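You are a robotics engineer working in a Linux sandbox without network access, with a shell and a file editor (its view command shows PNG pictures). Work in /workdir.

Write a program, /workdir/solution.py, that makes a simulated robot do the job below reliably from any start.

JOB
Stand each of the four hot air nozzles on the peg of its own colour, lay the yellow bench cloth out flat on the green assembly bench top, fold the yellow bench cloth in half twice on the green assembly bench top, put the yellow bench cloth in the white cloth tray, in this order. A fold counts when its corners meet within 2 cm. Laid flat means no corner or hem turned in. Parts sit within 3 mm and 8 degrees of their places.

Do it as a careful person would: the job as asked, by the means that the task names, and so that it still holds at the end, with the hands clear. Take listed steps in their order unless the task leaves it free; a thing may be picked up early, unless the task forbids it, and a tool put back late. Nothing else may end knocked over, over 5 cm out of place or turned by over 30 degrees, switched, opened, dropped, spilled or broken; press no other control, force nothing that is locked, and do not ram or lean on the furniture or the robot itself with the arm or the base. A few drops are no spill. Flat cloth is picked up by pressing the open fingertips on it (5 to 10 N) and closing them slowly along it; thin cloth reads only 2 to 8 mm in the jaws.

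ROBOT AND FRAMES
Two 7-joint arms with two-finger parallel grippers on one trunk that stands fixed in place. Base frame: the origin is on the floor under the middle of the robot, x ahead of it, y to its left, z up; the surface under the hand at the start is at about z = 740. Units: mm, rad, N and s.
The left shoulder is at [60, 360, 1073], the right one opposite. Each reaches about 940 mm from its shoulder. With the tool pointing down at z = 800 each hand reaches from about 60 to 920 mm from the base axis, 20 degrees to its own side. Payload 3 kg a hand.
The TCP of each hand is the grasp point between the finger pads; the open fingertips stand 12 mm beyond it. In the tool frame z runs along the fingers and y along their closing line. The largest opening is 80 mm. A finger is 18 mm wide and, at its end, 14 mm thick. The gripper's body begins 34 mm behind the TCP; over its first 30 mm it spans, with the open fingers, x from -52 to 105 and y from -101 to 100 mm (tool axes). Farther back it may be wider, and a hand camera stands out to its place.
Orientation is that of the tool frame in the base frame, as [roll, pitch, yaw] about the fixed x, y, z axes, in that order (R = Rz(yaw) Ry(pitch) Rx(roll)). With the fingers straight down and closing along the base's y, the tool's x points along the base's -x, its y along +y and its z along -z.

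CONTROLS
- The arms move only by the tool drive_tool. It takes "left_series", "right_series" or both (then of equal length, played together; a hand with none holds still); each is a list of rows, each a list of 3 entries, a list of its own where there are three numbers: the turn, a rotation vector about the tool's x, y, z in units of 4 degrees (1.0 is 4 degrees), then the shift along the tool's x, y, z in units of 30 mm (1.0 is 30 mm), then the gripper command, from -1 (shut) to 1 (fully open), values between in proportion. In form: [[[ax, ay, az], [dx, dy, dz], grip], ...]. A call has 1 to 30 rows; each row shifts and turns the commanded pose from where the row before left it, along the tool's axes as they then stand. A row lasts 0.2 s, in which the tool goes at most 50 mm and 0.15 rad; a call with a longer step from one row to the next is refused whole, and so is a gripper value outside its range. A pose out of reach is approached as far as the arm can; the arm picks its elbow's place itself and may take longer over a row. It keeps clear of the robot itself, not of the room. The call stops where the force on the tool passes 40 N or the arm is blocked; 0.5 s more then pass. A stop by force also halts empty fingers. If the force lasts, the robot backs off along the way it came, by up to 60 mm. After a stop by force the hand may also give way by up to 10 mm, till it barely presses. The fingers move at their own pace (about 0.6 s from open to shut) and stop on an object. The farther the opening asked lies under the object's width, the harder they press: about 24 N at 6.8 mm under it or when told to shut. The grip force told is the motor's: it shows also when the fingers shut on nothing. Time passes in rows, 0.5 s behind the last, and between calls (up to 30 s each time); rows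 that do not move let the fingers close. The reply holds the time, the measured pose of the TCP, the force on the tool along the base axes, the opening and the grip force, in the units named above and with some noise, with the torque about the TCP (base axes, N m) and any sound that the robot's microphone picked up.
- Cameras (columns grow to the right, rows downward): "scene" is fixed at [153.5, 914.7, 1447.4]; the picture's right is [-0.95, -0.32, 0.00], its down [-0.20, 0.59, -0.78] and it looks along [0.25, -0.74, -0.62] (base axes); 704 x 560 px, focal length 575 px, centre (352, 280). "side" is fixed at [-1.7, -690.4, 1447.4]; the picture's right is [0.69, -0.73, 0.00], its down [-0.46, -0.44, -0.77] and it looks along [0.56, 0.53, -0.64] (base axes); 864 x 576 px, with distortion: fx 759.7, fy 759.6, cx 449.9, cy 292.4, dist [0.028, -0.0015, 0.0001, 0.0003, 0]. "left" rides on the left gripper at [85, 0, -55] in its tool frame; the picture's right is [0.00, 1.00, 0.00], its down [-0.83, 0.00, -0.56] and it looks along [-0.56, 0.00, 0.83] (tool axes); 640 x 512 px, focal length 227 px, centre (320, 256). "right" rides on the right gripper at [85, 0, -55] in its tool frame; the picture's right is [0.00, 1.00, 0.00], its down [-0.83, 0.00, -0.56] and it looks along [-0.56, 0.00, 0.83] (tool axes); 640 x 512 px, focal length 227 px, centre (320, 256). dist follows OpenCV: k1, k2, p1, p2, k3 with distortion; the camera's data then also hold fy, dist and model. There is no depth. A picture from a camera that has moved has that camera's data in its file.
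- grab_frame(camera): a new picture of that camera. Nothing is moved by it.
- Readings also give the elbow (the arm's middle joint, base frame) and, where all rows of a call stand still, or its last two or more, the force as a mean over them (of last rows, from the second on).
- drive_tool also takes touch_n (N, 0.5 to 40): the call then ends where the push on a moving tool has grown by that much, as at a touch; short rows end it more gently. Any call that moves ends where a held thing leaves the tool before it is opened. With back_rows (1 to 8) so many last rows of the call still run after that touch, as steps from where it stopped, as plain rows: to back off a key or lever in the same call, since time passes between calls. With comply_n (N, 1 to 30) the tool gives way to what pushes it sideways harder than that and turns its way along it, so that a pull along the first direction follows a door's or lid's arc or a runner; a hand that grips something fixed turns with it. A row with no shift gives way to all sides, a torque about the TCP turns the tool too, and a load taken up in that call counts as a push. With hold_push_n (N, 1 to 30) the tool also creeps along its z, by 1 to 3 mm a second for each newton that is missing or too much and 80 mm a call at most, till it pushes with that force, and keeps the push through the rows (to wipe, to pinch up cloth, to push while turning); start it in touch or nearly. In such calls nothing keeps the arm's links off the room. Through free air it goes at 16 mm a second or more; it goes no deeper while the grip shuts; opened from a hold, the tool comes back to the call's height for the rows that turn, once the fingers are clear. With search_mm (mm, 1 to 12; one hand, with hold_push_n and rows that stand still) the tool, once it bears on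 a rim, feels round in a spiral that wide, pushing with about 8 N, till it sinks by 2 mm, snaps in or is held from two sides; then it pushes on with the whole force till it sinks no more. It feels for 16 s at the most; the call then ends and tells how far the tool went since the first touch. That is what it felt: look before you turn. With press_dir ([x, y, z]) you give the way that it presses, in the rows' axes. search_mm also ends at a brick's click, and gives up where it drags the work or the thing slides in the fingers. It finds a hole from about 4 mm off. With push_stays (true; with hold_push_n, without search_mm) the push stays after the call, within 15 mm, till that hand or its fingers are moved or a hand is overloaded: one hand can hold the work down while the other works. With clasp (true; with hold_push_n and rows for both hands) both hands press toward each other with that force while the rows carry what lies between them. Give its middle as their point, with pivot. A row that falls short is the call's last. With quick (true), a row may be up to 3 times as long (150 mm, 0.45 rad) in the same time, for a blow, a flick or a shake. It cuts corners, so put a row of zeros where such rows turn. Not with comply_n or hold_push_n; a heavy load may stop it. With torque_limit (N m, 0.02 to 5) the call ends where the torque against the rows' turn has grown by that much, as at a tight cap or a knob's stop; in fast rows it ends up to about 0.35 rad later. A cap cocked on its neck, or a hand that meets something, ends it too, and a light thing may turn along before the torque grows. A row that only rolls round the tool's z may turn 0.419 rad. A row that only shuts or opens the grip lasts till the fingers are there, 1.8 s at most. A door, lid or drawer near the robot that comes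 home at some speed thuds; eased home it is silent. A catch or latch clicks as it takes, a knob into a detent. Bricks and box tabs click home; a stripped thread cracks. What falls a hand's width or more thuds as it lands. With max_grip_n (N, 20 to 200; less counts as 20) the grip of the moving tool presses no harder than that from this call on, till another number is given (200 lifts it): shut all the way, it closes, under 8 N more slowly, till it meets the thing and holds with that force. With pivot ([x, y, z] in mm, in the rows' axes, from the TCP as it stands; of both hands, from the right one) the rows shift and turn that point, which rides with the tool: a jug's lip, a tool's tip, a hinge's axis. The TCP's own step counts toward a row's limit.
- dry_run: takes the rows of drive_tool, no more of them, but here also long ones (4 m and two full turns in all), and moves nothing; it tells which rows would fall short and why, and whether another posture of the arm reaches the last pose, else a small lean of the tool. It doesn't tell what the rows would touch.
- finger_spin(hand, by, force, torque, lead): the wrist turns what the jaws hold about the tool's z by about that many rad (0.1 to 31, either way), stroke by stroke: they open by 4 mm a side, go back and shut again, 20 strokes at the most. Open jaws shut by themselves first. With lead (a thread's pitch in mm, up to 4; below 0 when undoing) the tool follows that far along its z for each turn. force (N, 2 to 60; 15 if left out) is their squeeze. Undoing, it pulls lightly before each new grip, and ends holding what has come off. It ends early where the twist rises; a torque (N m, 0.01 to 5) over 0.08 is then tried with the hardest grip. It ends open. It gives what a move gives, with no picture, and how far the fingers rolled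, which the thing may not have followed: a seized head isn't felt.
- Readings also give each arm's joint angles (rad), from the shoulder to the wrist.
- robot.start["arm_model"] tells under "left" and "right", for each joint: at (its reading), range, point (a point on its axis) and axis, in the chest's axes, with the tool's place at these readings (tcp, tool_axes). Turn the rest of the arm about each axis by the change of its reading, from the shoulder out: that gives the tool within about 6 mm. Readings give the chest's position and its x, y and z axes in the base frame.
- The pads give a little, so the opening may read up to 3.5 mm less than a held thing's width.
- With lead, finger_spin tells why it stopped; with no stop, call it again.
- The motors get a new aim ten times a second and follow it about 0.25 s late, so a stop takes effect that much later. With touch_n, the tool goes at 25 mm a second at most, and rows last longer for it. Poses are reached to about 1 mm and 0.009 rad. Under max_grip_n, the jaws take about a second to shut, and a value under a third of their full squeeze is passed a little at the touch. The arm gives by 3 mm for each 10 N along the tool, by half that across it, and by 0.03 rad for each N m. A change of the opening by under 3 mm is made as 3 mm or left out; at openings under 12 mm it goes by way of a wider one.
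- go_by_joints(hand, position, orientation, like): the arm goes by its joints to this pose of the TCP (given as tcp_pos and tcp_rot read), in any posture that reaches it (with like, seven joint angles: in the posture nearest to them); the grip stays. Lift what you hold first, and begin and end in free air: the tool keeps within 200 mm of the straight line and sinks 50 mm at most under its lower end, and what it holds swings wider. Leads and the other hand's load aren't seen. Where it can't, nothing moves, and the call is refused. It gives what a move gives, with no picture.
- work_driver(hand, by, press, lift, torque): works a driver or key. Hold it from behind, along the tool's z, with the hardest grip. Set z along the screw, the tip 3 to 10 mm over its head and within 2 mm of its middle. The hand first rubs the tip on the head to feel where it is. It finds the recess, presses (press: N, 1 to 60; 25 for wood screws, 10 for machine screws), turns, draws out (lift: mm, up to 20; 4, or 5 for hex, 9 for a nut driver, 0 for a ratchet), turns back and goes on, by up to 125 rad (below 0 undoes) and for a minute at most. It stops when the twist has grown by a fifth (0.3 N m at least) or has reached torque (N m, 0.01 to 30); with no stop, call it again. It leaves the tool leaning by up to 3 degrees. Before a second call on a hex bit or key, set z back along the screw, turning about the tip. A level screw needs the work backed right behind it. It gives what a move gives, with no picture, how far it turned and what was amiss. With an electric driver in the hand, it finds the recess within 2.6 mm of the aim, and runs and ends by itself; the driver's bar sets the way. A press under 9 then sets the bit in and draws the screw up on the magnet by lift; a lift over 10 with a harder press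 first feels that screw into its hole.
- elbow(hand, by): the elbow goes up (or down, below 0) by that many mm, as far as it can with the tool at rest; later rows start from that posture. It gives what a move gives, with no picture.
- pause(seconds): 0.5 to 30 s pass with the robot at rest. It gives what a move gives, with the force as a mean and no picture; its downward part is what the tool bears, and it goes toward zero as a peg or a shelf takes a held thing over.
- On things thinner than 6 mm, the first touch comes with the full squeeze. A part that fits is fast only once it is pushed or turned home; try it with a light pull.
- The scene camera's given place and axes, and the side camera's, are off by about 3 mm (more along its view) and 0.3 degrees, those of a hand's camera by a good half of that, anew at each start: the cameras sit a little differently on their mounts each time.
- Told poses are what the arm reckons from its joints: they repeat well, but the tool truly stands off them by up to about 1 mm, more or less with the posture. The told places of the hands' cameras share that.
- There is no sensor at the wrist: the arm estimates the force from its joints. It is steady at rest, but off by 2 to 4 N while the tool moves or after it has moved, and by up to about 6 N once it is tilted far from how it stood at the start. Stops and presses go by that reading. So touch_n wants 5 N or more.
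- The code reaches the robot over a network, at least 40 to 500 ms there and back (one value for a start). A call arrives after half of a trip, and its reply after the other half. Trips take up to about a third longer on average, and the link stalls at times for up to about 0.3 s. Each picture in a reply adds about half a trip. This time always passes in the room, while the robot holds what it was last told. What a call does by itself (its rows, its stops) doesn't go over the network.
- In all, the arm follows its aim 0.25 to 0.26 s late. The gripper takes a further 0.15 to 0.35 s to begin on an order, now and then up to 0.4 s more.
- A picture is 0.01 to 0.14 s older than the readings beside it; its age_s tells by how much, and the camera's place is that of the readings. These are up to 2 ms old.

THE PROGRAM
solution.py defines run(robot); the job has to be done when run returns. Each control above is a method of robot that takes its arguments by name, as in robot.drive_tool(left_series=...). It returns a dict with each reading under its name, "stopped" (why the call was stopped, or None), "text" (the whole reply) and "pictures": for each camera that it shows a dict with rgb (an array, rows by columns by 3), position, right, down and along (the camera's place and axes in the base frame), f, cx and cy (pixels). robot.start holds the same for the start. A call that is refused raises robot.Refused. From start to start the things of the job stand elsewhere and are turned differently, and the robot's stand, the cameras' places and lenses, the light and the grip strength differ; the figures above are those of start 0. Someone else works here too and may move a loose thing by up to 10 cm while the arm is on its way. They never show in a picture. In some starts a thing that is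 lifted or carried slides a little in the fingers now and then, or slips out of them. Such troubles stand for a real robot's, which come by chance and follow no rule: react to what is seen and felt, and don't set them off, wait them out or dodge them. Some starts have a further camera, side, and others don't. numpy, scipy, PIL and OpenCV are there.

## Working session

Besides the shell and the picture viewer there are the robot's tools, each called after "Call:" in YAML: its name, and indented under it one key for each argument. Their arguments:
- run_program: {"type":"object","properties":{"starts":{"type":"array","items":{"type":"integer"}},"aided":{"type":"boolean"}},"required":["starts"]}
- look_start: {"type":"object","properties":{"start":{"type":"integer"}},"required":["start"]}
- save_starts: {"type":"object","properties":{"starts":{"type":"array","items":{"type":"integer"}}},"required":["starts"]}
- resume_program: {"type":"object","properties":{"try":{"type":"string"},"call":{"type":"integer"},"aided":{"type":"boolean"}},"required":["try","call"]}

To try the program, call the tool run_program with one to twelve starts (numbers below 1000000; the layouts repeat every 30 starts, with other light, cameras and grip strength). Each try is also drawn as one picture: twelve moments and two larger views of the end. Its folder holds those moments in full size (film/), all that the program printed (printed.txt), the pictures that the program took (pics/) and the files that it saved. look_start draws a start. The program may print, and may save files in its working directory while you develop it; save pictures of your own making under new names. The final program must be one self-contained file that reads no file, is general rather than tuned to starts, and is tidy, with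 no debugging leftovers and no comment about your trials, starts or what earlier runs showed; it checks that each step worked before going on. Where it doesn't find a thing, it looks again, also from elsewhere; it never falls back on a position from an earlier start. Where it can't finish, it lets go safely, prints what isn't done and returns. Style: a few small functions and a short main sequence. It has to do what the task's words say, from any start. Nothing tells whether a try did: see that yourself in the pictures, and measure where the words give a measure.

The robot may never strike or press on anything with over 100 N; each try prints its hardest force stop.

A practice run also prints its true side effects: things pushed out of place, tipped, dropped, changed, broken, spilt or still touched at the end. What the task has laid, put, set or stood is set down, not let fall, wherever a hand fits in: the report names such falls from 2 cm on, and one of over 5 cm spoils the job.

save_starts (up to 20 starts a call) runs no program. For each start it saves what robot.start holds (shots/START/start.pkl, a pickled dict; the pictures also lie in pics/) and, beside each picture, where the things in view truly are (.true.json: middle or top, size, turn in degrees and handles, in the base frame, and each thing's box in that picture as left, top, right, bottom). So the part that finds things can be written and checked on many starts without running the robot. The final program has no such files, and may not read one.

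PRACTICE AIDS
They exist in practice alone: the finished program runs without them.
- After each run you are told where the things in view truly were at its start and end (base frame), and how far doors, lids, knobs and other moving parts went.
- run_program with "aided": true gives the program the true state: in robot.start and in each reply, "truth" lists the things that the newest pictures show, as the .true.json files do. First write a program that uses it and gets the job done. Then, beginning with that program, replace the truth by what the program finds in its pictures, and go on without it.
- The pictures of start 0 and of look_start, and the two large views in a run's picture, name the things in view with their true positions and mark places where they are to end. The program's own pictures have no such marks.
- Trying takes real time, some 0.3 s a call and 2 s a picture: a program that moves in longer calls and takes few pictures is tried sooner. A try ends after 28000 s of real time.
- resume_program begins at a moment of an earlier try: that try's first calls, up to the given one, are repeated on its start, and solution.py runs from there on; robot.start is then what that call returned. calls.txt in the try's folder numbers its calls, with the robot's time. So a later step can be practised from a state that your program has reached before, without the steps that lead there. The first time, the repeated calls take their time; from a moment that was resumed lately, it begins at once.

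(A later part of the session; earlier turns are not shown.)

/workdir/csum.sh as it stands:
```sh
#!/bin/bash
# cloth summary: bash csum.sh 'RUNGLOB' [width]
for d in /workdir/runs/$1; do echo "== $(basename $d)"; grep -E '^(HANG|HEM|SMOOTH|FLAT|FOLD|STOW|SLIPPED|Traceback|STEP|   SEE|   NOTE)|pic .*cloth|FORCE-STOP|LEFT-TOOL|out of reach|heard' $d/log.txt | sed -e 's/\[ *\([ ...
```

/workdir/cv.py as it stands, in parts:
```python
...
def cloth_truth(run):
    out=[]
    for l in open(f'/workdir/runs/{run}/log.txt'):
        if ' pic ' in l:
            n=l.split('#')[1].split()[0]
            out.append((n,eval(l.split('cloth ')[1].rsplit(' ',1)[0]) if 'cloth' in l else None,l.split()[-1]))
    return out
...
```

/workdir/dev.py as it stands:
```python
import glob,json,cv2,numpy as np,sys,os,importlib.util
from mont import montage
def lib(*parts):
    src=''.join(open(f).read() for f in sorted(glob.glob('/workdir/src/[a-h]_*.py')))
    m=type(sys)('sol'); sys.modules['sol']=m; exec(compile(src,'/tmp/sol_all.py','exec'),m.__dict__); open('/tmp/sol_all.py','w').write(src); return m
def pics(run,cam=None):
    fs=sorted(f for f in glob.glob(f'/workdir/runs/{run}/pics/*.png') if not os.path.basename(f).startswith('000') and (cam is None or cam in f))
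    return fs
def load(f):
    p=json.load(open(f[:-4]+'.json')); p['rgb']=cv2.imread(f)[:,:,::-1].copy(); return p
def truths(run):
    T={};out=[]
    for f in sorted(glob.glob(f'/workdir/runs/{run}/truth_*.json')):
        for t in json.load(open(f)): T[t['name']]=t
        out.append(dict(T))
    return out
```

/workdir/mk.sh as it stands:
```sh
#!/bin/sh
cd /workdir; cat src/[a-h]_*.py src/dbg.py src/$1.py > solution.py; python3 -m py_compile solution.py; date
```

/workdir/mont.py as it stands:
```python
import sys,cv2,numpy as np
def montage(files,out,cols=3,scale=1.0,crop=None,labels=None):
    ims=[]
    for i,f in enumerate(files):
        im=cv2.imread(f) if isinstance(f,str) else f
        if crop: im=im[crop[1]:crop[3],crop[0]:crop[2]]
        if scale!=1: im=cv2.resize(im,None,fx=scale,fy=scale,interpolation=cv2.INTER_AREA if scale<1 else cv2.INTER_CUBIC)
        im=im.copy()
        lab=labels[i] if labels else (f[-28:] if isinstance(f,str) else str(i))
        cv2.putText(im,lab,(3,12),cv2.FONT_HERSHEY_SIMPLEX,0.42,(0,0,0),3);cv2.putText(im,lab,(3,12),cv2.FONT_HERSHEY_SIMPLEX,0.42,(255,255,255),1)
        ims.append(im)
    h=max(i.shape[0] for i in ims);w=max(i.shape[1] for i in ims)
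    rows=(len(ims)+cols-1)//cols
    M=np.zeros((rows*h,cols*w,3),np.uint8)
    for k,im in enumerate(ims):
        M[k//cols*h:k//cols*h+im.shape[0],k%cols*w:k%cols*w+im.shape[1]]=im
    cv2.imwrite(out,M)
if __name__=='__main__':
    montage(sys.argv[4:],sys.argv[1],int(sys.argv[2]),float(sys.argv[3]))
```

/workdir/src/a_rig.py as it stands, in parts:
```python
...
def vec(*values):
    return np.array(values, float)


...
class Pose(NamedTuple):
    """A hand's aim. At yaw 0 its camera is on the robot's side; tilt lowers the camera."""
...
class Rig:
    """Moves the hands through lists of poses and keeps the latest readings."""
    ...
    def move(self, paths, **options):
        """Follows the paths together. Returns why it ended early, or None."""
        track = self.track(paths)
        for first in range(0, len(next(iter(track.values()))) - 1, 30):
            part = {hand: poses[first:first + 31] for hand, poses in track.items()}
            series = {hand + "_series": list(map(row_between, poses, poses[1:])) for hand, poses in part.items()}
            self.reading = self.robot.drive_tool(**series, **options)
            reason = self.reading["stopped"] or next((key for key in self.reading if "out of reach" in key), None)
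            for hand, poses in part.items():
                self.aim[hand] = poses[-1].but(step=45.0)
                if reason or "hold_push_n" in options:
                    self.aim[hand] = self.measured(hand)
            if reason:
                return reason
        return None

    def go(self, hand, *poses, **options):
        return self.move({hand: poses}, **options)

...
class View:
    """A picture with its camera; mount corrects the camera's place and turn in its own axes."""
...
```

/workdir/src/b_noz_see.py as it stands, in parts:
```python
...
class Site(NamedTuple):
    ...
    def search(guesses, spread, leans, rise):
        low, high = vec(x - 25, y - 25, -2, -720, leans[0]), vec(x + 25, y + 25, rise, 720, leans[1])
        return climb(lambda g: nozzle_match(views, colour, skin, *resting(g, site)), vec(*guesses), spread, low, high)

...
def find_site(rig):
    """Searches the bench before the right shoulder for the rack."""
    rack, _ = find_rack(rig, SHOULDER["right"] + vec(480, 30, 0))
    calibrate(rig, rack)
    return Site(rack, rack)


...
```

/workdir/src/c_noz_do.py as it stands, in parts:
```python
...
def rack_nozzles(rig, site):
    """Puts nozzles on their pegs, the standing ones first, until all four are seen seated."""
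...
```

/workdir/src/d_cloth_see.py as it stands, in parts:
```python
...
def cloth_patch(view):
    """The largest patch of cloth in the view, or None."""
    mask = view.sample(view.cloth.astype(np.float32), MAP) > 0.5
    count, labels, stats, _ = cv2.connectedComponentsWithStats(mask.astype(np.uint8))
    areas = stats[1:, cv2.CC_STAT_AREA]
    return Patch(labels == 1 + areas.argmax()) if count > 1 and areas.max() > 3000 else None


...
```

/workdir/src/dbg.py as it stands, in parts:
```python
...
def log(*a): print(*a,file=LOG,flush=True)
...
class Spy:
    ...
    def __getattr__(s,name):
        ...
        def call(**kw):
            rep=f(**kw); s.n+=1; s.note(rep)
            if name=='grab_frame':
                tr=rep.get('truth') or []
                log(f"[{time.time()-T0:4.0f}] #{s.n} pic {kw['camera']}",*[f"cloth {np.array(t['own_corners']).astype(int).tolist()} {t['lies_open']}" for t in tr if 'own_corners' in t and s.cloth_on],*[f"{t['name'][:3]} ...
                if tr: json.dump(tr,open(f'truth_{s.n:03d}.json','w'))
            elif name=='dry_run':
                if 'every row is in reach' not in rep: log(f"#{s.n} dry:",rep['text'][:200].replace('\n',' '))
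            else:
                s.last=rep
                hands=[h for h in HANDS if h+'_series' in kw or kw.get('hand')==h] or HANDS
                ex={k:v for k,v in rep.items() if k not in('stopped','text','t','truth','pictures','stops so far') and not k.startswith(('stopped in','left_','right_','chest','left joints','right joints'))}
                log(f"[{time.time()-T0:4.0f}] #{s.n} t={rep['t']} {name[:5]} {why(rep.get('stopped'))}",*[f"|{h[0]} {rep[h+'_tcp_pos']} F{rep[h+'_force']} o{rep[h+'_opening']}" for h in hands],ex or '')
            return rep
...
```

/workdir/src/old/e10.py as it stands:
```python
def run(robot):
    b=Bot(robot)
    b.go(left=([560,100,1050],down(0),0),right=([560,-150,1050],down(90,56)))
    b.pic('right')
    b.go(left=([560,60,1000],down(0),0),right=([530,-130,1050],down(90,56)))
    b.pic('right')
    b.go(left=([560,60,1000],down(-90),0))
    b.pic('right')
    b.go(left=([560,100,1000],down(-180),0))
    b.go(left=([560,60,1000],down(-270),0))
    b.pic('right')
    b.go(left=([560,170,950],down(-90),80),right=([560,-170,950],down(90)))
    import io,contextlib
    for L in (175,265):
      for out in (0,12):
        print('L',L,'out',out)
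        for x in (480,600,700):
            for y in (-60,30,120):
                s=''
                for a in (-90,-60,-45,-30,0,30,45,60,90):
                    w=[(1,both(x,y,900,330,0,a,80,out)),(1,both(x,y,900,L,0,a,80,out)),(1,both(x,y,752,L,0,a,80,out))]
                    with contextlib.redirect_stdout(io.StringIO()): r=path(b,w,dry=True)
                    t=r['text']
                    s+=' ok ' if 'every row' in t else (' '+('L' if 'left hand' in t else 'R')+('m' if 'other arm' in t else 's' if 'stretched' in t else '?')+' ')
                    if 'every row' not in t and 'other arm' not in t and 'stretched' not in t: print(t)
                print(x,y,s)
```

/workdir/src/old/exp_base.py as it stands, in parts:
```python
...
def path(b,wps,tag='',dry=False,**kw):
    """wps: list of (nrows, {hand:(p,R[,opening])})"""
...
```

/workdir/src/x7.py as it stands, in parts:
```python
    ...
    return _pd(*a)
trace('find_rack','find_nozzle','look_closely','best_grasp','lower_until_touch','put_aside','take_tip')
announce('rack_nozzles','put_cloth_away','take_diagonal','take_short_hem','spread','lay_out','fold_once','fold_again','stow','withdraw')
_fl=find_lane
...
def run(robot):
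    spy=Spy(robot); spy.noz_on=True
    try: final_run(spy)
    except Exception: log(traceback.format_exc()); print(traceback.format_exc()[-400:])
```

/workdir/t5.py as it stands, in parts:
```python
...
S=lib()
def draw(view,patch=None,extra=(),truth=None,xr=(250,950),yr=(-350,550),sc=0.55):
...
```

```bash
cd /workdir; cat > cs.py <<'E'
# compact cloth summary: python3 cs.py 'RUNGLOB' [from_call]
import sys,glob,re
lo=int(sys.argv[2]) if len(sys.argv)>2 else 0; hi=int(sys.argv[3]) if len(sys.argv)>3 else 9999
for d in sorted(glob.glob('/workdir/runs/'+sys.argv[1])):
    print('==',d.split('/')[-1]); line='';n=0;last=''
    def flush():
        global line
        if line and lo<=n<=hi: print(line)
        line=''
    for l in open(d+'/log.txt'):
        l=l.rstrip(); m=re.match(r'\[ *(\d+)\] #(\d+)',l)
        if m: n=int(m[2]); last=l[:24]
        if l.startswith('   SEE'):
            flush(); l=re.sub(r'\.\d','',l).replace(', ',','); l=l.replace('   SEE box ','').replace('corners ','c').replace('area ','A')
            if not re.search(r'A(1[12]\d{4}|6\d{4}|3[0-6]\d{3}) c[2-4]',l): l=re.sub(r' L \S+ W \S+','',l); l=re.sub(r'meet.*','',l)
            line=f'#{n} {l}'
        elif l.startswith('STEP'):
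            w=l.split(); 
            if w[1]!='lay_out': line+=' '+w[1].replace('take_','')+(':'+w[4][:2] if len(w)>4 else '')
        elif l.startswith('SLIPPED'): line+=f' SLIP#{n}['+'<'.join(x for x in re.findall(r'(\w+):\d+',l) if x not in('lay_out','put_cloth_away'))+']'
        elif l.startswith('   NOTE') or l.startswith('Traceback'): line+=' '+l.strip().replace(', ',',')
        elif 'take_tip' in l and l.startswith('   >'): line+=' '+l.split('(')[1][0]+('+' if 'True' in l else '-')
        elif 'FORCE-STOP' in l: line+=f' F#{n}'
        elif 'LEFT-TOOL' in l: line+=f' lost#{n}'
        elif 'out of reach' in l:
            t='J'+re.search(r'joint ([\d, ]+) at',l)[1].replace(' ','') if 'joint' in l else 'arm' if 'other arm' in l else 'far'
            t=' '+re.search(r"'(\w)\w+ hand out",l)[1]+t
            if not line.endswith(t): line+=t
    flush(); print('  ',last)
E
python3 cs.py '034_start[12]' ; python3 cs.py '034_start1[04]'
```

```text
== 034_start2
 rack_nozzles F#66 put_cloth_away NOTE lane (372.0,-60.0,Tray(613.7,288.1,-5.2))
#121 [183,170,-69] mid [587,-81] A24196 c1 []  diagonal:40 r+ l- short_hem:ri spread:1
#153 [418,309,-2] mid [604,-49] A117677 c2 L [374,408] W [295,296] [] meet [289,294,363,405,478,486] SLIP#158[hold<pinch]
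#165 [417,307,-2] mid [604,-49] A117523 c2 L [377,408] W [293,296] [] meet [289,292,364,406,477,487] spread:-1
#177 [407,308,-2] mid [598,-71] A116661 c3 L [374,401] W [302,291] [] meet [285,292,367,392,464,489] SLIP#181[hold<pinch]
#189 [400,309,-2] mid [603,-71] A114395 c4 L [379,373] W [303,292] [] meet [284,286,350,385,431,496] spread:1
#200 [407,301,-9] mid [616,-35] A116892 c2 L [399,356] W [291,290] [] meet [263,294,333,399,426,487] SLIP#205[hold<pinch]
#213 [407,304,-9] mid [609,-40] A117539 c3 L [398,366] W [285,297] [] meet [280,289,341,395,433,494] spread:1
#224 [409,304,-7] mid [618,-38] A117802 c3 L [403,368] W [290,297] [] meet [280,292,346,401,447,492] spread:-1
#236 [414,307,0] mid [593,-61] A120554 c3 L [386,377] W [303,288] [] meet [283,287,372,382,468,477] spread:1
#247 [401,305,-0] mid [596,-57] A118555 c4 L [384,391] W [291,302] [] meet [270,292,387,389,479,479] spread:1
#258 [395,310,-4] mid [623,-47] A118043 c4 L [388,383] W [292,304] [] meet [276,294,363,366,459,466] spread:-1
#270 [410,304,-2] mid [592,-67] A122363 c4 L [390,401] W [289,287] [] meet [285,287,377,401,473,492] lost#274 spread:1 SLIP#275[hold<carry_line<spread]
#283 [407,302,-1] mid [596,-58] A106892 c3 []  spread:-1
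#295 [408,302,-0] mid [593,-63] A120293 c4 L [399,381] W [296,292] [] meet [289,290,381,400,480,492] spread:1
#306 [402,302,-0] mid [599,-57] A119330 c3 L [383,386] W [291,296] [] meet [272,292,374,391,474,477] F#310 F#312 spread:-1
#319 [391,310,1] mid [597,-58] A115352 c4 L [381,387] W [305,291] [] meet [288,292,372,381,473,478] spread:1
#330 [405,303,-1] mid [600,-57] A120013 c3 L [395,394] W [291,286] [] meet [276,293,394,395,482,491] F#334 spread:-1
#343 [404,307,-1] mid [598,-63] A118643 c4 L [382,400] W [303,287] [] meet [283,292,376,388,476,481] spread:1
#354 [408,302,0] mid [602,-58] A121642 c3 L [388,401] W [292,294] [] meet [282,292,396,399,486,494] F#358 F#360 spread:-1 SLIP#361[hold<carry_line<spread]
#369 [411,300,1] mid [590,-47] A111090 c3 L [408,383] W [223,294] [] meet [207,290,394,404,466,471] spread:1
#380 [409,303,-0] mid [602,-56] A120950 c3 L [392,400] W [290,291] [] meet [282,291,396,398,487,492] F#384 SLIP#386[hold<pinch]
#394 [415,303,-2] mid [603,-56] A121422 c2 L [408,390] W [281,294] [] meet [286,288,383,405,483,491] diagonal:54 r+ rJ1 SLIP#400[hold<take_diagonal]
#410 [164,154,89] mid [514,67] A18076 c1 []  diagonal:68 l+ SLIP#419[pinch<take_tip<take_diagonal]
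#429 [197,160,64] mid [602,111] A22663 c2 []  diagonal:40 l+ SLIP#439[pinch<take_tip<take_diagonal]
#447 [351,161,66] mid [566,24] A43622 c1 []  diagonal:54 SLIP#449[pinch<take_tip<take_diagonal]
#456 [351,161,66] mid [566,24] A43568 c1 []  diagonal:68 SLIP#458[pinch<take_tip<take_diagonal]
#465 [351,162,66] mid [565,24] A43559 c1 []  diagonal:40 SLIP#467[pinch<take_tip<take_diagonal]
#474 [351,162,66] mid [565,24] A43618 c1 []  diagonal:54 SLIP#476[pinch<take_tip<take_diagonal]
#483 [350,161,66] mid [565,24] A43597 c1 []  diagonal:68 SLIP#485[pinch<take_tip<take_diagonal]
#492 [351,162,66] mid [565,24] A43592 c1 []  diagonal:40 SLIP#494[pinch<take_tip<take_diagonal] withdraw
   [3510] #500 t=1221.0 dri
== 034_start10
 rack_nozzles rJ4 put_cloth_away NOTE lane (350,-75.4,Tray(469.4,275.8,-14.1))
#168 [213,173,-55] mid [445,-3] A23355 c1 []  diagonal:40 l+ larm SLIP#174[hold<take_diagonal] larm
#184 [256,175,51] mid [476,-234] A30595 c1 []  diagonal:54 r+ l- F#199 r- short_hem:ri SLIP#217[take_short_hem]
#225 [438,248,-83] mid [452,-67] A69956 c2 L [431,283] W [261,163] [] meet [82,234,280,328,374,375] diagonal:68 l+ F#236 r- short_hem:le SLIP#245[take_short_hem]
#253 [473,219,87] mid [441,-72] A69275 c2 L [384,468] W [225,50] [] meet [183,200,218,344,369,464] diagonal:40 l- larm SLIP#260[hold<take_diagonal] larm
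#268 [273,148,36] mid [537,-188] A27521 c1 []  diagonal:54 l+ larm SLIP#274[hold<take_diagonal] larm
#284 [216,135,-84] mid [497,-223] A20963 c0 []  diagonal:68 r- l- F#298 larm SLIP#301[hold<take_diagonal] larm
#311 [210,153,44] mid [523,-230] A24041 c0 []  diagonal:40 r- l- F#324 larm SLIP#327[hold<take_diagonal] larm
#337 [297,135,-50] mid [508,-253] A26593 c1 []  diagonal:54 r+ SLIP#346[take_tip<take_diagonal] larm
#356 [182,141,-57] mid [613,-290] A20889 c0 []  diagonal:68 r- SLIP#366[take_tip<take_diagonal] larm
#376 [186,139,-81] mid [601,-266] A19380 c0 []  diagonal:40 r- l- r- short_hem:ri lost#411 spread:1
#420 [417,297,-1] mid [576,-78] A116778 c1 []  diagonal:40 l+ larm SLIP#426[hold<take_diagonal] larm
#436 [220,143,65] mid [500,-210] A23631 c1 []  diagonal:54 r+ larm SLIP#445[pinch<take_tip<take_diagonal] larm
#455 [176,161,-58] mid [566,-252] A22345 c0 []  diagonal:68 r- SLIP#464[take_tip<take_diagonal]
#474 [162,145,18] mid [572,-217] A18710 c1 []  diagonal:40 r+ l- rarm larm SLIP#490[hold<take_diagonal] larm
#500 [290,131,45] mid [514,-227] A25169 c0 []  diagonal:54 r- l+ short_hem:le SLIP#520[take_short_hem]
#528 [449,208,88] mid [444,-50] A56739 c0 []  diagonal:68 larm SLIP#530[pinch<take_tip<take_diagonal] larm
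#537 [450,208,88] mid [444,-50] A56781 c0 []  diagonal:40 r- l- short_hem:le SLIP#559[take_short_hem]
#569 [262,249,-32] mid [544,113] A38176 c0 []  diagonal:54 l- larm SLIP#576[hold<take_diagonal] larm
#586 [233,157,83] mid [472,-218] A25760 c0 []  diagonal:68 r- l- rarm r+ l- rarm larm SLIP#624[hold<take_diagonal] larm
#634 [156,120,66] mid [490,-238] A14544 c0 []  diagonal:40 r- SLIP#644[take_diagonal]
#654 [186,145,-64] mid [608,-231] A18821 c1 []  diagonal:54 r+ l- rarm larm SLIP#672[hold<take_diagonal]
#682 [195,137,36] mid [490,-233] A19908 c0 []  diagonal:68 r- SLIP#692[take_tip<take_diagonal]
#702 [175,148,-0] mid [585,-240] A17672 c0 []  diagonal:40 r- SLIP#712[pinch<take_tip<take_diagonal]
#720 [293,164,-69] mid [596,-197] A37029 c1 []  diagonal:54 SLIP#722[pinch<take_tip<take_diagonal]
#729 [293,165,-69] mid [596,-197] A37000 c1 []  diagonal:68 SLIP#731[pinch<take_tip<take_diagonal]
#738 [293,165,-69] mid [596,-197] A36976 c1 []  diagonal:40 SLIP#740[pinch<take_tip<take_diagonal]
#747 [294,165,-69] mid [596,-197] A36982 c1 []  diagonal:54 SLIP#749[pinch<take_tip<take_diagonal]
#756 [293,166,-69] mid [596,-197] A37035 c1 []  diagonal:68 SLIP#758[pinch<take_tip<take_diagonal]
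#765 [293,165,-69] mid [595,-197] A36992 c1 []  diagonal:40 SLIP#767[pinch<take_tip<take_diagonal]
#774 [292,165,-69] mid [595,-197] A37005 c1 []  diagonal:54 SLIP#776[pinch<take_tip<take_diagonal] withdraw
   [5864] #782 t=1676.3 dri
== 034_start14
 rack_nozzles lost#67 rJ1 rJ1,2 put_cloth_away NOTE lane (372.0,77.5,Tray(607.2,440.5,-18.2))
#186 [184,163,23] mid [620,103] A21951 c0 []  diagonal:40 l- r- short_hem:ri SLIP#205[take_short_hem]
#213 [425,233,87] mid [484,56] A65476 c3 L [213,403] W [211,248] [] meet [137,206,222,293,363,372] diagonal:54 r+ rJ1 SLIP#219[hold<take_diagonal]
#227 [295,159,-32] mid [507,139] A33587 c0 []  diagonal:68 l- rJ1,2 r- short_hem:ri spread:1 rJ1 SLIP#254[hold<carry_line<spread] rJ1,2
#263 [366,281,0] mid [586,34] A89651 c1 []  diagonal:40 F#267 l+ r+ short_hem:ri spread:1
#294 [414,299,0] mid [600,70] A114326 c1 []  diagonal:40 F#298 r+ rarm SLIP#301[hold<take_diagonal] rarm
#311 [242,143,10] mid [491,242] A23427 c1 []  diagonal:54 F#315 l- larm SLIP#318[hold<take_diagonal] larm
#328 [266,139,54] mid [499,-108] A24433 c1 []  diagonal:68 r+ SLIP#337[take_tip<take_diagonal]
#347 [216,160,-47] mid [643,-88] A24376 c0 []  diagonal:40 r- l+ short_hem:le SLIP#367[take_short_hem]
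#375 [468,239,-88] mid [479,58] A65208 c2 L [433,273] W [166,243] [] meet [194,221,235,352,403,458] diagonal:54 l+ r- short_hem:le SLIP#396[take_short_hem]
#404 [472,206,-82] mid [473,85] A65398 c0 []  diagonal:68 l- larm SLIP#410[hold<take_diagonal] larm
#420 [202,137,44] mid [475,-93] A20278 c1 []  diagonal:40 F#424 r+ rJ1 SLIP#427[hold<take_diagonal]
#435 [290,121,56] mid [538,9] A27903 c1 []  diagonal:54 r+ rJ1 SLIP#441[hold<take_diagonal]
#449 [202,145,58] mid [581,67] A21903 c0 []  diagonal:68 l- rJ1 SLIP#459[pinch<take_tip<take_diagonal] rJ1
#469 [181,155,4] mid [592,254] A19435 c1 []  diagonal:40 l+ SLIP#477[take_tip<take_diagonal]
#487 [153,127,57] mid [629,267] A14602 c0 []  diagonal:54 l- SLIP#497[take_tip<take_diagonal]
#507 [275,149,86] mid [564,334] A27746 c1 []  diagonal:68 l+ rJ1 SLIP#518[pinch<take_tip<take_diagonal] rJ1 F#521
#528 [198,131,-80] mid [603,234] A19243 c0 []  diagonal:40 l- rJ1 SLIP#538[pinch<take_tip<take_diagonal] rJ1 F#541
#548 [208,178,-63] mid [588,253] A25191 c1 []  diagonal:54 l+ rJ1 SLIP#557[pinch<take_tip<take_diagonal] rJ1 F#560
#567 [181,158,63] mid [602,260] A21718 c0 []  diagonal:68 l- rJ1 SLIP#577[pinch<take_tip<take_diagonal] rJ1
#587 [217,147,67] mid [599,218] A25046 c1 []  diagonal:40 l+ r- short_hem:le SLIP#608[take_short_hem] rJ1
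#616 [415,231,-87] mid [474,72] A59522 c0 []  diagonal:54 r- rJ1 SLIP#622[hold<take_diagonal]
#630 [266,189,-22] mid [521,113] A33854 c0 []  diagonal:68 l- rJ1,2 r- short_hem:ri spread:1 rJ1 SLIP#657[hold<carry_line<spread]
#666 [391,186,-66] mid [693,94] A50019 c2 []  diagonal:40 r+ rJ1 SLIP#672[hold<take_diagonal]
#680 [258,215,75] mid [645,130] A40341 c1 []  diagonal:54 l+ rJ1,2 r- short_hem:le rJ1 SLIP#701[pinch<take_short_hem] rJ1
#709 [433,232,87] mid [456,76] A60537 c2 L [316,394] W [94,247] [] meet [53,238,250,280,324,376] diagonal:68 l+ rJ1,2 r- short_hem:le SLIP#729[take_short_hem] rJ1
#737 [403,253,-64] mid [449,44] A70084 c2 []  diagonal:40 l+ r+ short_hem:ri SLIP#758[take_short_hem]
#766 [421,218,83] mid [472,79] A61153 c2 L [246,419] W [167,226] [] meet [140,179,242,329,329,346] diagonal:54 l+ r- short_hem:le rJ1 SLIP#786[pinch<take_short_hem] rJ1
#794 [459,235,-85] mid [494,76] A57606 c1 []  diagonal:68 r- rJ1 SLIP#801[hold<take_diagonal]
#809 [322,159,-37] mid [524,145] A33982 c2 L [303,248] W [49,134] [] meet [34,84,112,254,303,308] diagonal:40 r+ rJ1 SLIP#815[hold<take_diagonal]
#823 [297,170,-62] mid [542,138] A31925 c0 []  diagonal:54 l- rJ1 SLIP#834[pinch<take_tip<take_diagonal] rJ1 F#837 withdraw
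   [6369] #841 t=1865.5 dri
```

```bash
cd /workdir; grep -n " pic " runs/034_start2/log.txt | sed -E 's/.*#([0-9]+) pic (\w).*/\1\2/' | tr '\n' ' ' | cut -c1-900; echo; cat > cv.py <<'E'
# python3 cv.py SCALE COLS run[:firstcall:lastcall] ... : ortho montage of the cloth pictures
from dev import *
from t5 import draw,S
def cloth_truth(run):
    out=[]
    for l in open(f'/workdir/runs/{run}/log.txt'):
        if ' pic ' in l:
            n=int(l.split('#')[1].split()[0])
            out.append((n,eval(l.split('cloth ')[1].split(']]')[0]+']]') if 'cloth' in l else None,l.split()[-1]))
    return out
def tiles(run,sel,sc=0.4,**k):
    ims=[];lab=[]
    for f,(n,T,op) in zip(pics(run),cloth_truth(run)):
        if not sel(n): continue
        v=S.View(load(f)); p=S.cloth_patch(v)
        ims.append(draw(v,p,truth=T,sc=sc,**k));lab.append(f'{run[:3]}/{run[9:]} #{n} {os.path.basename(f)[4]} {op}')
    return ims,lab
if __name__=='__main__':
    I=[];L=[]
    sc=float(sys.argv[1]);cols=int(sys.argv[2]); yr=eval(os.environ.get('Y','-300,400')); xr=eval(os.environ.get('X','300,920'))
    for a in sys.argv[3:]:
        r,*x=a.split(':')
        sel=(lambda n:True) if not x else (lambda n:n in map(int,x[0].split(','))) if len(x)==1 else (lambda n:int(x[0])<=n<=int(x[1]))
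        i,l=tiles(r,sel,sc=sc,xr=xr,yr=yr); I+=i;L+=l
    montage(I,'view/a.png',cols,labels=L); print(len(I))
E
X=340,860 Y=-300,200 python3 cv.py 0.6 4 034_start2:121:270
```

```text
3r 5r 7r 9r 11r 13r 15r 17r 19r 25r 30r 32r 34r 36r 38r 44r 50r 52r 54r 56r 58r 64r 69r 71r 73r 75r 77r 92r 94r 96r 98r 100r 106r 112r 114r 116r 118l 121l 131l 142l 153l 165l 177l 189l 200l 213l 224l 236l 247l 258l 270l 283l 295l 306l 319l 330l 343l 354l 369l 380l 394l 408l 410l 418r 427l 429l 438r 447l 456l 465l 474l 483l 492l 

14
```

View /workdir/view/a.png

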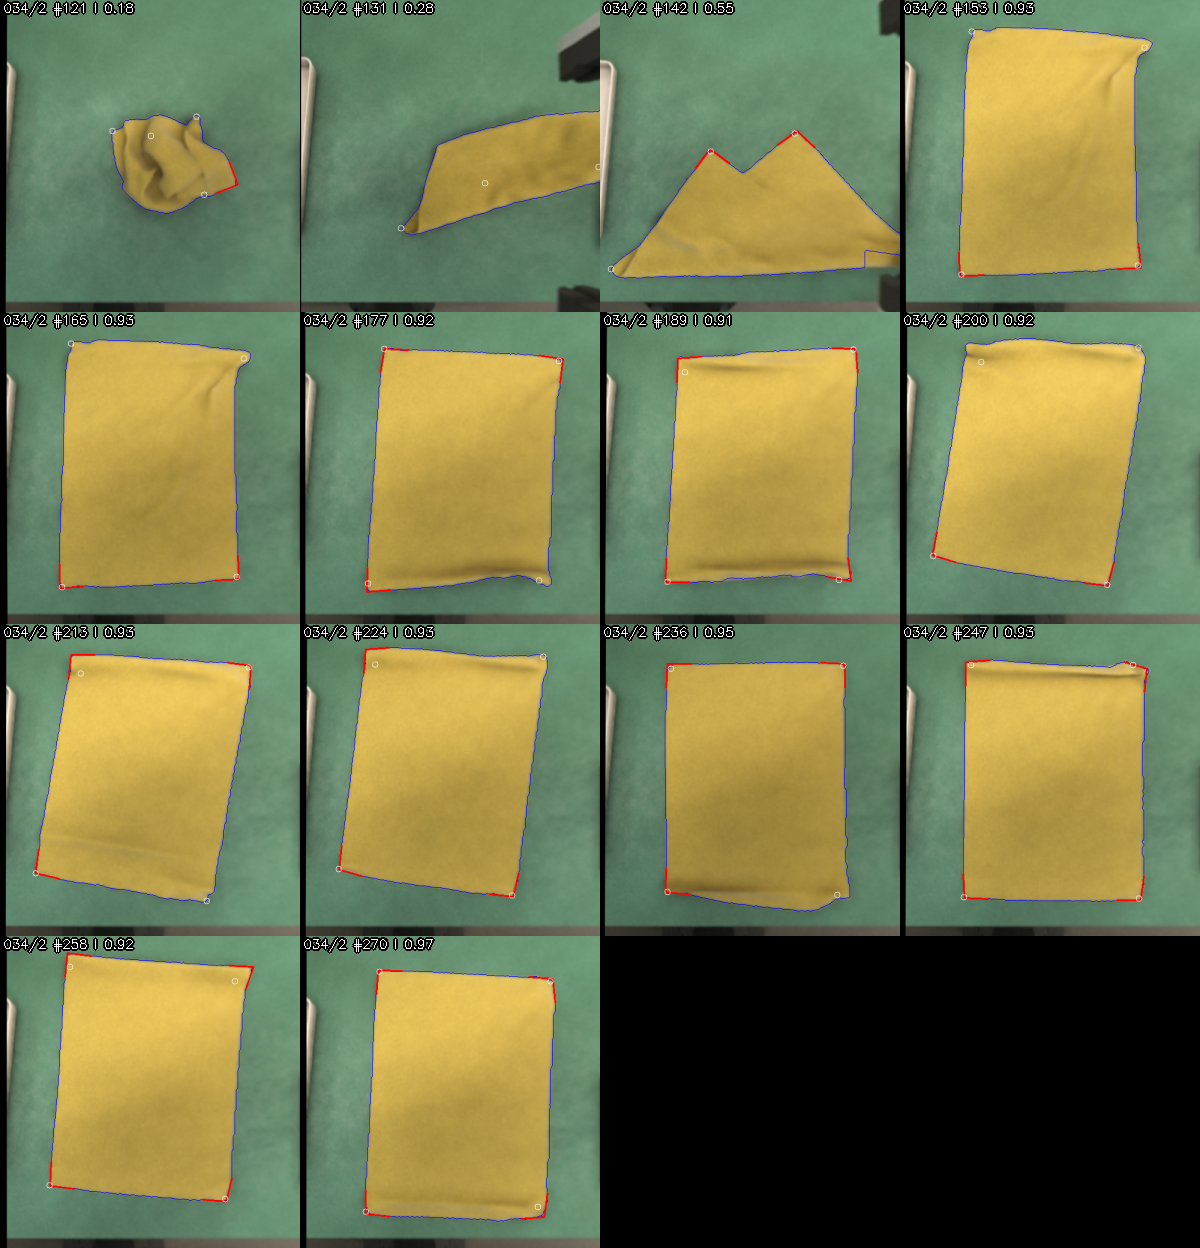

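```bash
cd /workdir; grep -n "def smooth" -A32 src/old/e_cloth_do_v1.py; grep -n "def spread" -A22 src/old/e_cloth_do_v1.py; grep -l SMOOTH runs/*/log.txt; bash csum.sh '017_*' 200 | grep -E "==|SMOOTH|HEM|FLAT|SEE" | head -50
```

```text
212:def smooth(rig, patch, end):
213-    """Draws the two corners at one end of the cloth outwards under shut fingertips."""
214-    turn = patch.box[2]
215-    quad, short, _ = flaws(patch)
216-    outward = (2 * end - 1) * heading(turn)
217-    paths = {}
218-    for hand, corner in zip(("right", "left"), quad[end]):
219-        aside = SIDE[hand] * heading(turn + 90)
220-        start = Pose(at_height(corner - 10 * outward - 14 * aside, 752), turn + OUTWARD[hand], jaw=0)
221-        stop = start.moved(np.clip(2 * short.max() + 10, 20, 60) * outward + 5 * aside, step=8)
222-        poses = [start.at_height(850), start.at_height(770), start.but(step=7), stop, stop.at_height(775, step=12), stop.at_height(870)]
223-        paths[hand] = [eased(pose, hand) for pose in poses]
224-    rig.move(paths)
225-
226-
227-# ---------------------------------------------------------------- folding and stowing
228-
229-def drape(rig, hang, turn, way, end):
230-    """Lifts the cloth by its held middle line until the halves hang together, and draws it down on its side."""
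231-    middle, span, first_turn = hand_line(rig)
232-    top, ahead = BENCH_Z + hang + 30, way * heading(turn)
233-    stations = [(at_height(middle, top), first_turn), (at_height(end, top) - (hang + 75) * ahead, turn),
234-                (at_height(end, 780) - 60 * ahead, turn), (at_height(end, 764), turn)]
235-    carry_line(rig, span + 4, stations, step=30)
236-    release(rig, HANDS, 8 * ahead)
237-
238-
239-def fold_line(patch):
240-    """The middles of the right and the left long side, and the direction from the one to the other."""
241-    turn = patch.box[2]
242-    right, left = patch.quad(turn).mean(0)
243-    across = unit(left - right)
244-    return patch.edge((left + right) / 2, -across), patch.edge((left + right) / 2, across), across
193:def spread(rig, lane, way):
194-    """Lifts the cloth by its held short hem and draws it out along the lane, away from the robot or (-1) towards it."""
195-    middle, span, turn = hand_line(rig)
196-    end = 240 + way * (CLOTH_LONG / 2 - HEM_INSET - 30)
197-    stations = [(at_height(middle, 850), turn), (lane.point(end - way * 380, 0, 1120), 0), (lane.point(end - way * 440, 0, 1175), 0),
198-                (lane.point(end - way * 45, 0, 790), 0), (lane.point(end, 0, 772), 0)]
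199-    carry_line(rig, CLOTH_SHORT - 2 * SIDE_INSET, stations)
200-    release(rig, HANDS)
201-
202-
203-def flaws(patch):
204-    """For each corner, as [near, far] by [right, left], how far the cloth falls short of its full length there."""
205-    turn = patch.box[2]
206-    quad = patch.quad(turn)
207-    short = CLOTH_LONG - np.linalg.norm(quad[1] - quad[0], axis=-1)
208-    sharp = vec(*([any(length(corner.apex - place) < 8 for corner in patch.corners) for place in end] for end in quad))
209-    return quad, short, sharp
210-
211-
212-def smooth(rig, patch, end):
213-    """Draws the two corners at one end of the cloth outwards under shut fingertips."""
214-    turn = patch.box[2]
215-    quad, short, _ = flaws(patch)
runs/017_start1/log.txt
== 017_start0
   SEE box [200,152.7,-55.1] area 22034 quad [[[456,159],[526,236]],[[536,6],[624,79]]] short [247.8,234.6] sharp [[0,0],[0,0]]
   SEE box [199.1,163.4,-48.9] area 22261 quad [[[454,158],[511,238]],[[516,14],[625,78]]] short [263.4,223.9] sharp [[0,1],[0,0]]
   SEE box [222.6,187.3,-62.4] area 29028 quad [[[509,141],[628,178]],[[590,-56],[671,15]]] short [206.7,250.7] sharp [[0,0],[1,0]]
== 017_start1
   SEE box [195.2,154,-68.2] area 23867 quad [[[457,111],[553,158]],[[499,-63],[608,-6]]] short [241.6,247.2] sharp [[0,1],[1,0]]
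   SEE box [404.8,297.9,1.3] area 94175 quad [[[394,-100],[443,141]],[[790,-101],[783,182]]] short [23.5,77.5] sharp [[1,0],[0,0]]
   SEE box [308.4,191.1,-26.3] area 42475 quad [[[403,31],[391,229]],[[566,-56],[615,117]]] short [235.2,169.3] sharp [[0,0],[1,1]]
   SEE box [417.6,294.3,-1.3] area 105888 quad [[[466,-91],[395,178]],[[803,-114],[789,172]]] short [82.2,25.7] sharp [[0,1],[0,1]]
HEM
   SEE box [423.1,303,-0.9] area 121833 quad [[[411,-111],[433,185]],[[829,-117],[824,176]]] short [2.3,28.7] sharp [[1,1],[1,1]]
SMOOTH
   SEE box [420.7,302,0] area 125131 quad [[[466,-119],[462,179]],[[879,-116],[874,178]]] short [6.5,8.7] sharp [[1,1],[1,1]]
FLAT
   SEE box [309.9,214.7,34.9] area 64506 quad [[[507,-130],[388,45]],[[753,50],[638,216]]] short [115.5,116.6] sharp [[1,1],[1,1]]
   SEE box [279.6,229.9,-59.8] area 43598 quad [[[468,107],[634,181]],[[571,-60],[735,15]]] short [223.6,225.4] sharp [[0,0],[1,1]]
   SEE box [295.2,186.1,63.3] area 38178 quad [[[650,181],[498,243]],[[733,314],[627,445]]] short [262.8,179.9] sharp [[0,0],[0,0]]
== 017_start10
   SEE box [206.2,178.5,-57] area 23774 quad [[[364,-21],[449,123]],[[416,-108],[544,-39]]] short [319,232.4] sharp [[0,1],[0,0]]
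   SEE box [207.8,178.6,-56.8] area 23679 quad [[[378,99],[438,130]],[[413,-107],[544,-39]]] short [211.5,220.7] sharp [[0,1],[0,0]]
   SEE box [209.9,178.5,-57] area 23800 quad [[[376,100],[436,131]],[[415,-108],[544,-40]]] short [208.2,217.8] sharp [[0,0],[0,0]]
```

```bash
cd /workdir; Y=-330,380 X=330,850 python3 cv.py 0.42 5 034_start10:199,205,217,245,520,559 034_start12:142,148,149,264,265,266,477,521,550,647,738,765 034_start14:205,367,396,608,729,758; grep -E "#(217|245|205|367|396) " runs/034_start1[04]/log.txt | cut -c1-120 | head -5
```

```text
19
runs/034_start10/log.txt:[ 955] #205 pic right cloth [[619, 244, 771], [603, 173, 986], [543, -28, 741], [612, -87, 741]
runs/034_start10/log.txt:[1091] #217 pic left cloth [[594, 56, 741], [368, 118, 744], [534, -218, 741], [410, -217, 806]
runs/034_start10/log.txt:[1273] #245 pic right cloth [[421, 134, 796], [556, 7, 753], [377, -288, 743], [565, -176, 751]
runs/034_start10/log.txt:[2349] #367 t=774.7 drive  |l [530.2, -24.7, 869.1] F[1.5, -0.4, 1.1] o40.0 
runs/034_start10/log.txt:[2713] #396 t=844.7 drive  |r [529.8, -127.8, 1001.4] F[-1.1, 0.9, -1.1] o80.1 
```

View /workdir/view/a.png

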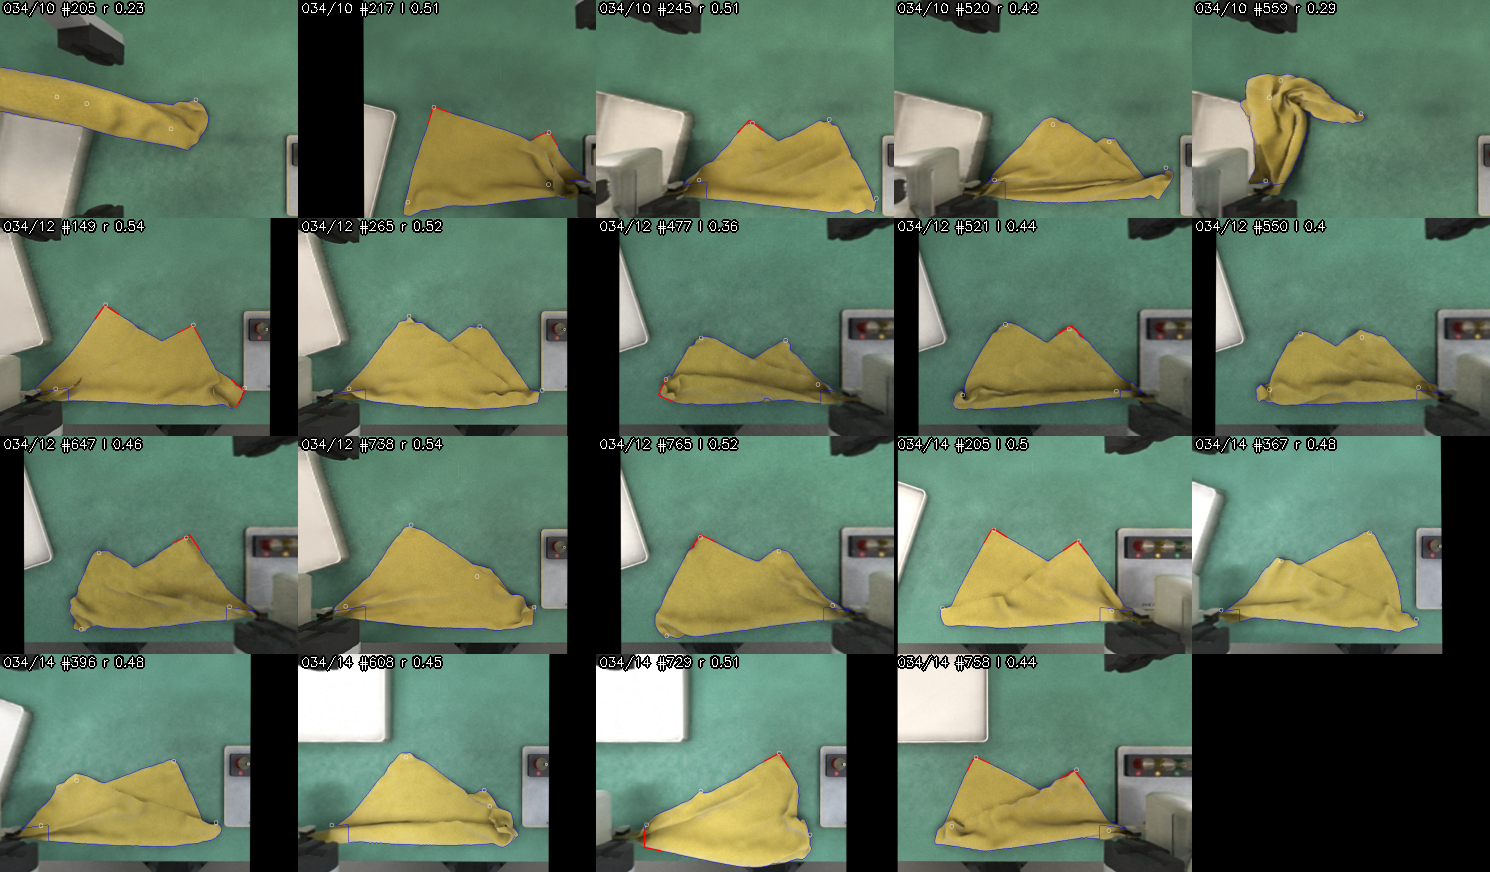

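```bash
cd /workdir; python3 - <<'E'
s=open('src/dbg.py').read()
s=s.replace('''o{rep[h+'_opening']}" for h in hands]''','''o{rep[h+'_opening']} q{np.round(rep[h+'_joint angles'],1).tolist()}" for h in hands]''')
open('src/dbg.py','w').write(s)
E
cat > src/x8.py <<'E'
def run(robot):
    spy=Spy(robot); rig=Rig(spy)
    rig.go("left", Pose(vec(520, 300, 1060), 0, -25))
    site = rack_nozzles(rig, find_site(rig))
    log('NOZ done')
    for yaw in (90,90):
        p=Pose(vec(450,-520,1000),yaw)
        try:
            r=spy.go_by_joints(hand='right',position=p.p.tolist(),orientation=Rotation.from_matrix(p.axes).as_euler('xyz').tolist(),like=[-0.3,0,0,2.2,0,1,-1.5]); log(r['text'][:300])
        except spy.Refused as e: log('refused',e)
E
./mk.sh x8
```

```text
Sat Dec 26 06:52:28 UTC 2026
```

Call:
run_program:
  starts: [12,14,2]

```text
start 12: the program ran to its end; ended at 226 s after 116 calls; force stops 0; side effects: none; picture: runs/035_start12/film.png
truly, at the start (base frame, mm): fine nozzle middle [522.0, -399.0, 769.0], turned -161.0 degrees; small nozzle middle [513.0, -159.0, 751.0], turned 156.0 degrees; medium nozzle middle [460.0, -378.0, 769.0], turned -34.0 degrees; wide nozzle middle [453.0, -236.0, 769.0], turned 112.0 degrees; yellow bench cloth middle [602.0, 69.0, 760.0], its own corners [[662.0, 72.0, 741.0], [674.0, -6.0, 759.0], [538.0, 7.0, 742.0], [629.0, 208.0, 742.0]], 21% lying open; green assembly bench top top [700.0, 60.0, 740.0], turned -90.0 degrees; white cloth tray top [658.0, 394.0, 744.0], turned 108.0 degrees; nozzle rack middle [585.0, -300.0, 760.0], turned -90.0 degrees; nozzle panel middle [535.0, -300.0, 744.0], turned -90.0 degrees; cloth tray middle [658.0, 394.0, 755.0], turned -72.0 degrees
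truly, at the end (base frame, mm): fine nozzle middle [588.0, -234.0, 781.0], turned -77.0 degrees; small nozzle middle [589.0, -279.0, 781.0], turned -121.0 degrees; medium nozzle middle [589.0, -323.0, 781.0], turned -35.0 degrees; wide nozzle middle [588.0, -367.0, 781.0], turned 109.0 degrees; yellow bench cloth middle [602.0, 69.0, 760.0], its own corners [[662.0, 72.0, 741.0], [674.0, -6.0, 759.0], [538.0, 7.0, 742.0], [629.0, 208.0, 742.0]], 21% lying open; green assembly bench top top [700.0, 60.0, 740.0], turned -90.0 degrees; white cloth tray top [658.0, 394.0, 744.0], turned 108.0 degrees; nozzle panel middle [535.0, -300.0, 744.0], turned -90.0 degrees; nozzle rack middle [585.0, -300.0, 760.0], turned -90.0 degrees; cloth tray middle [658.0, 394.0, 755.0], turned -72.0 degrees

start 14: the program ran to its end; ended at 308 s after 155 calls; force stops 0; side effects: none; picture: runs/035_start14/film.png
truly, at the start (base frame, mm): fine nozzle middle [400.0, -265.0, 751.0], turned -72.0 degrees; small nozzle middle [471.0, -100.0, 751.0], turned 58.0 degrees; medium nozzle middle [469.0, -327.0, 769.0], turned 75.0 degrees; wide nozzle middle [464.0, -207.0, 769.0], turned 54.0 degrees; yellow bench cloth middle [619.0, 97.0, 764.0], its own corners [[696.0, 117.0, 741.0], [702.0, 44.0, 752.0], [562.0, 46.0, 741.0], [674.0, 203.0, 756.0]], 17% lying open; green assembly bench top top [700.0, 110.0, 740.0], turned -90.0 degrees; white cloth tray top [608.0, 439.0, 744.0], turned 72.0 degrees; nozzle rack middle [585.0, -250.0, 760.0], turned -90.0 degrees; nozzle panel middle [535.0, -250.0, 744.0], turned -90.0 degrees; cloth tray middle [608.0, 439.0, 755.0], turned -108.0 degrees
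truly, at the end (base frame, mm): fine nozzle middle [589.0, -185.0, 781.0], turned -47.0 degrees; small nozzle middle [588.0, -229.0, 781.0], turned -73.0 degrees; medium nozzle middle [589.0, -273.0, 781.0], turned 75.0 degrees; wide nozzle middle [589.0, -316.0, 781.0], turned 143.0 degrees; yellow bench cloth middle [619.0, 97.0, 764.0], its own corners [[696.0, 117.0, 741.0], [702.0, 44.0, 752.0], [562.0, 46.0, 741.0], [674.0, 203.0, 756.0]], 17% lying open; green assembly bench top top [700.0, 110.0, 740.0], turned -90.0 degrees; white cloth tray top [608.0, 439.0, 744.0], turned 72.0 degrees; cloth tray middle [608.0, 439.0, 755.0], turned -108.0 degrees; nozzle panel middle [535.0, -250.0, 744.0], turned -90.0 degrees; nozzle rack middle [585.0, -250.0, 760.0], turned -90.0 degrees

start 2: the program ran to its end; ended at 318 s after 157 calls; force stops 0; side effects: none; picture: runs/035_start2/film.png
truly, at the start (base frame, mm): fine nozzle middle [507.0, -360.0, 769.0], turned 108.0 degrees; small nozzle middle [400.0, -301.0, 751.0], turned 83.0 degrees; medium nozzle middle [475.0, -463.0, 769.0], turned 177.0 degrees; wide nozzle middle [512.0, -303.0, 769.0], turned -117.0 degrees; yellow bench cloth middle [583.0, -89.0, 764.0], its own corners [[633.0, -52.0, 741.0], [665.0, -128.0, 749.0], [535.0, -141.0, 763.0], [641.0, 12.0, 741.0]], 18% lying open; green assembly bench top top [700.0, -40.0, 740.0], turned -90.0 degrees; white cloth tray top [613.0, 290.0, 744.0], turned 85.0 degrees; nozzle rack middle [585.0, -400.0, 760.0], turned -90.0 degrees; nozzle panel middle [535.0, -400.0, 744.0], turned -90.0 degrees; cloth tray middle [613.0, 290.0, 755.0], turned -95.0 degrees
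truly, at the end (base frame, mm): fine nozzle middle [590.0, -335.0, 781.0], turned 108.0 degrees; small nozzle middle [589.0, -379.0, 781.0], turned -76.0 degrees; medium nozzle middle [590.0, -423.0, 781.0], turned 176.0 degrees; wide nozzle middle [589.0, -467.0, 781.0], turned -58.0 degrees; yellow bench cloth middle [583.0, -89.0, 764.0], its own corners [[633.0, -52.0, 741.0], [665.0, -128.0, 749.0], [536.0, -141.0, 763.0], [641.0, 12.0, 741.0]], 18% lying open; green assembly bench top top [700.0, -40.0, 740.0], turned -90.0 degrees; white cloth tray top [613.0, 290.0, 744.0], turned 85.0 degrees; nozzle panel middle [535.0, -400.0, 744.0], turned -90.0 degrees; nozzle rack middle [585.0, -400.0, 760.0], turned -90.0 degrees; cloth tray middle [613.0, 290.0, 755.0], turned -95.0 degrees
```

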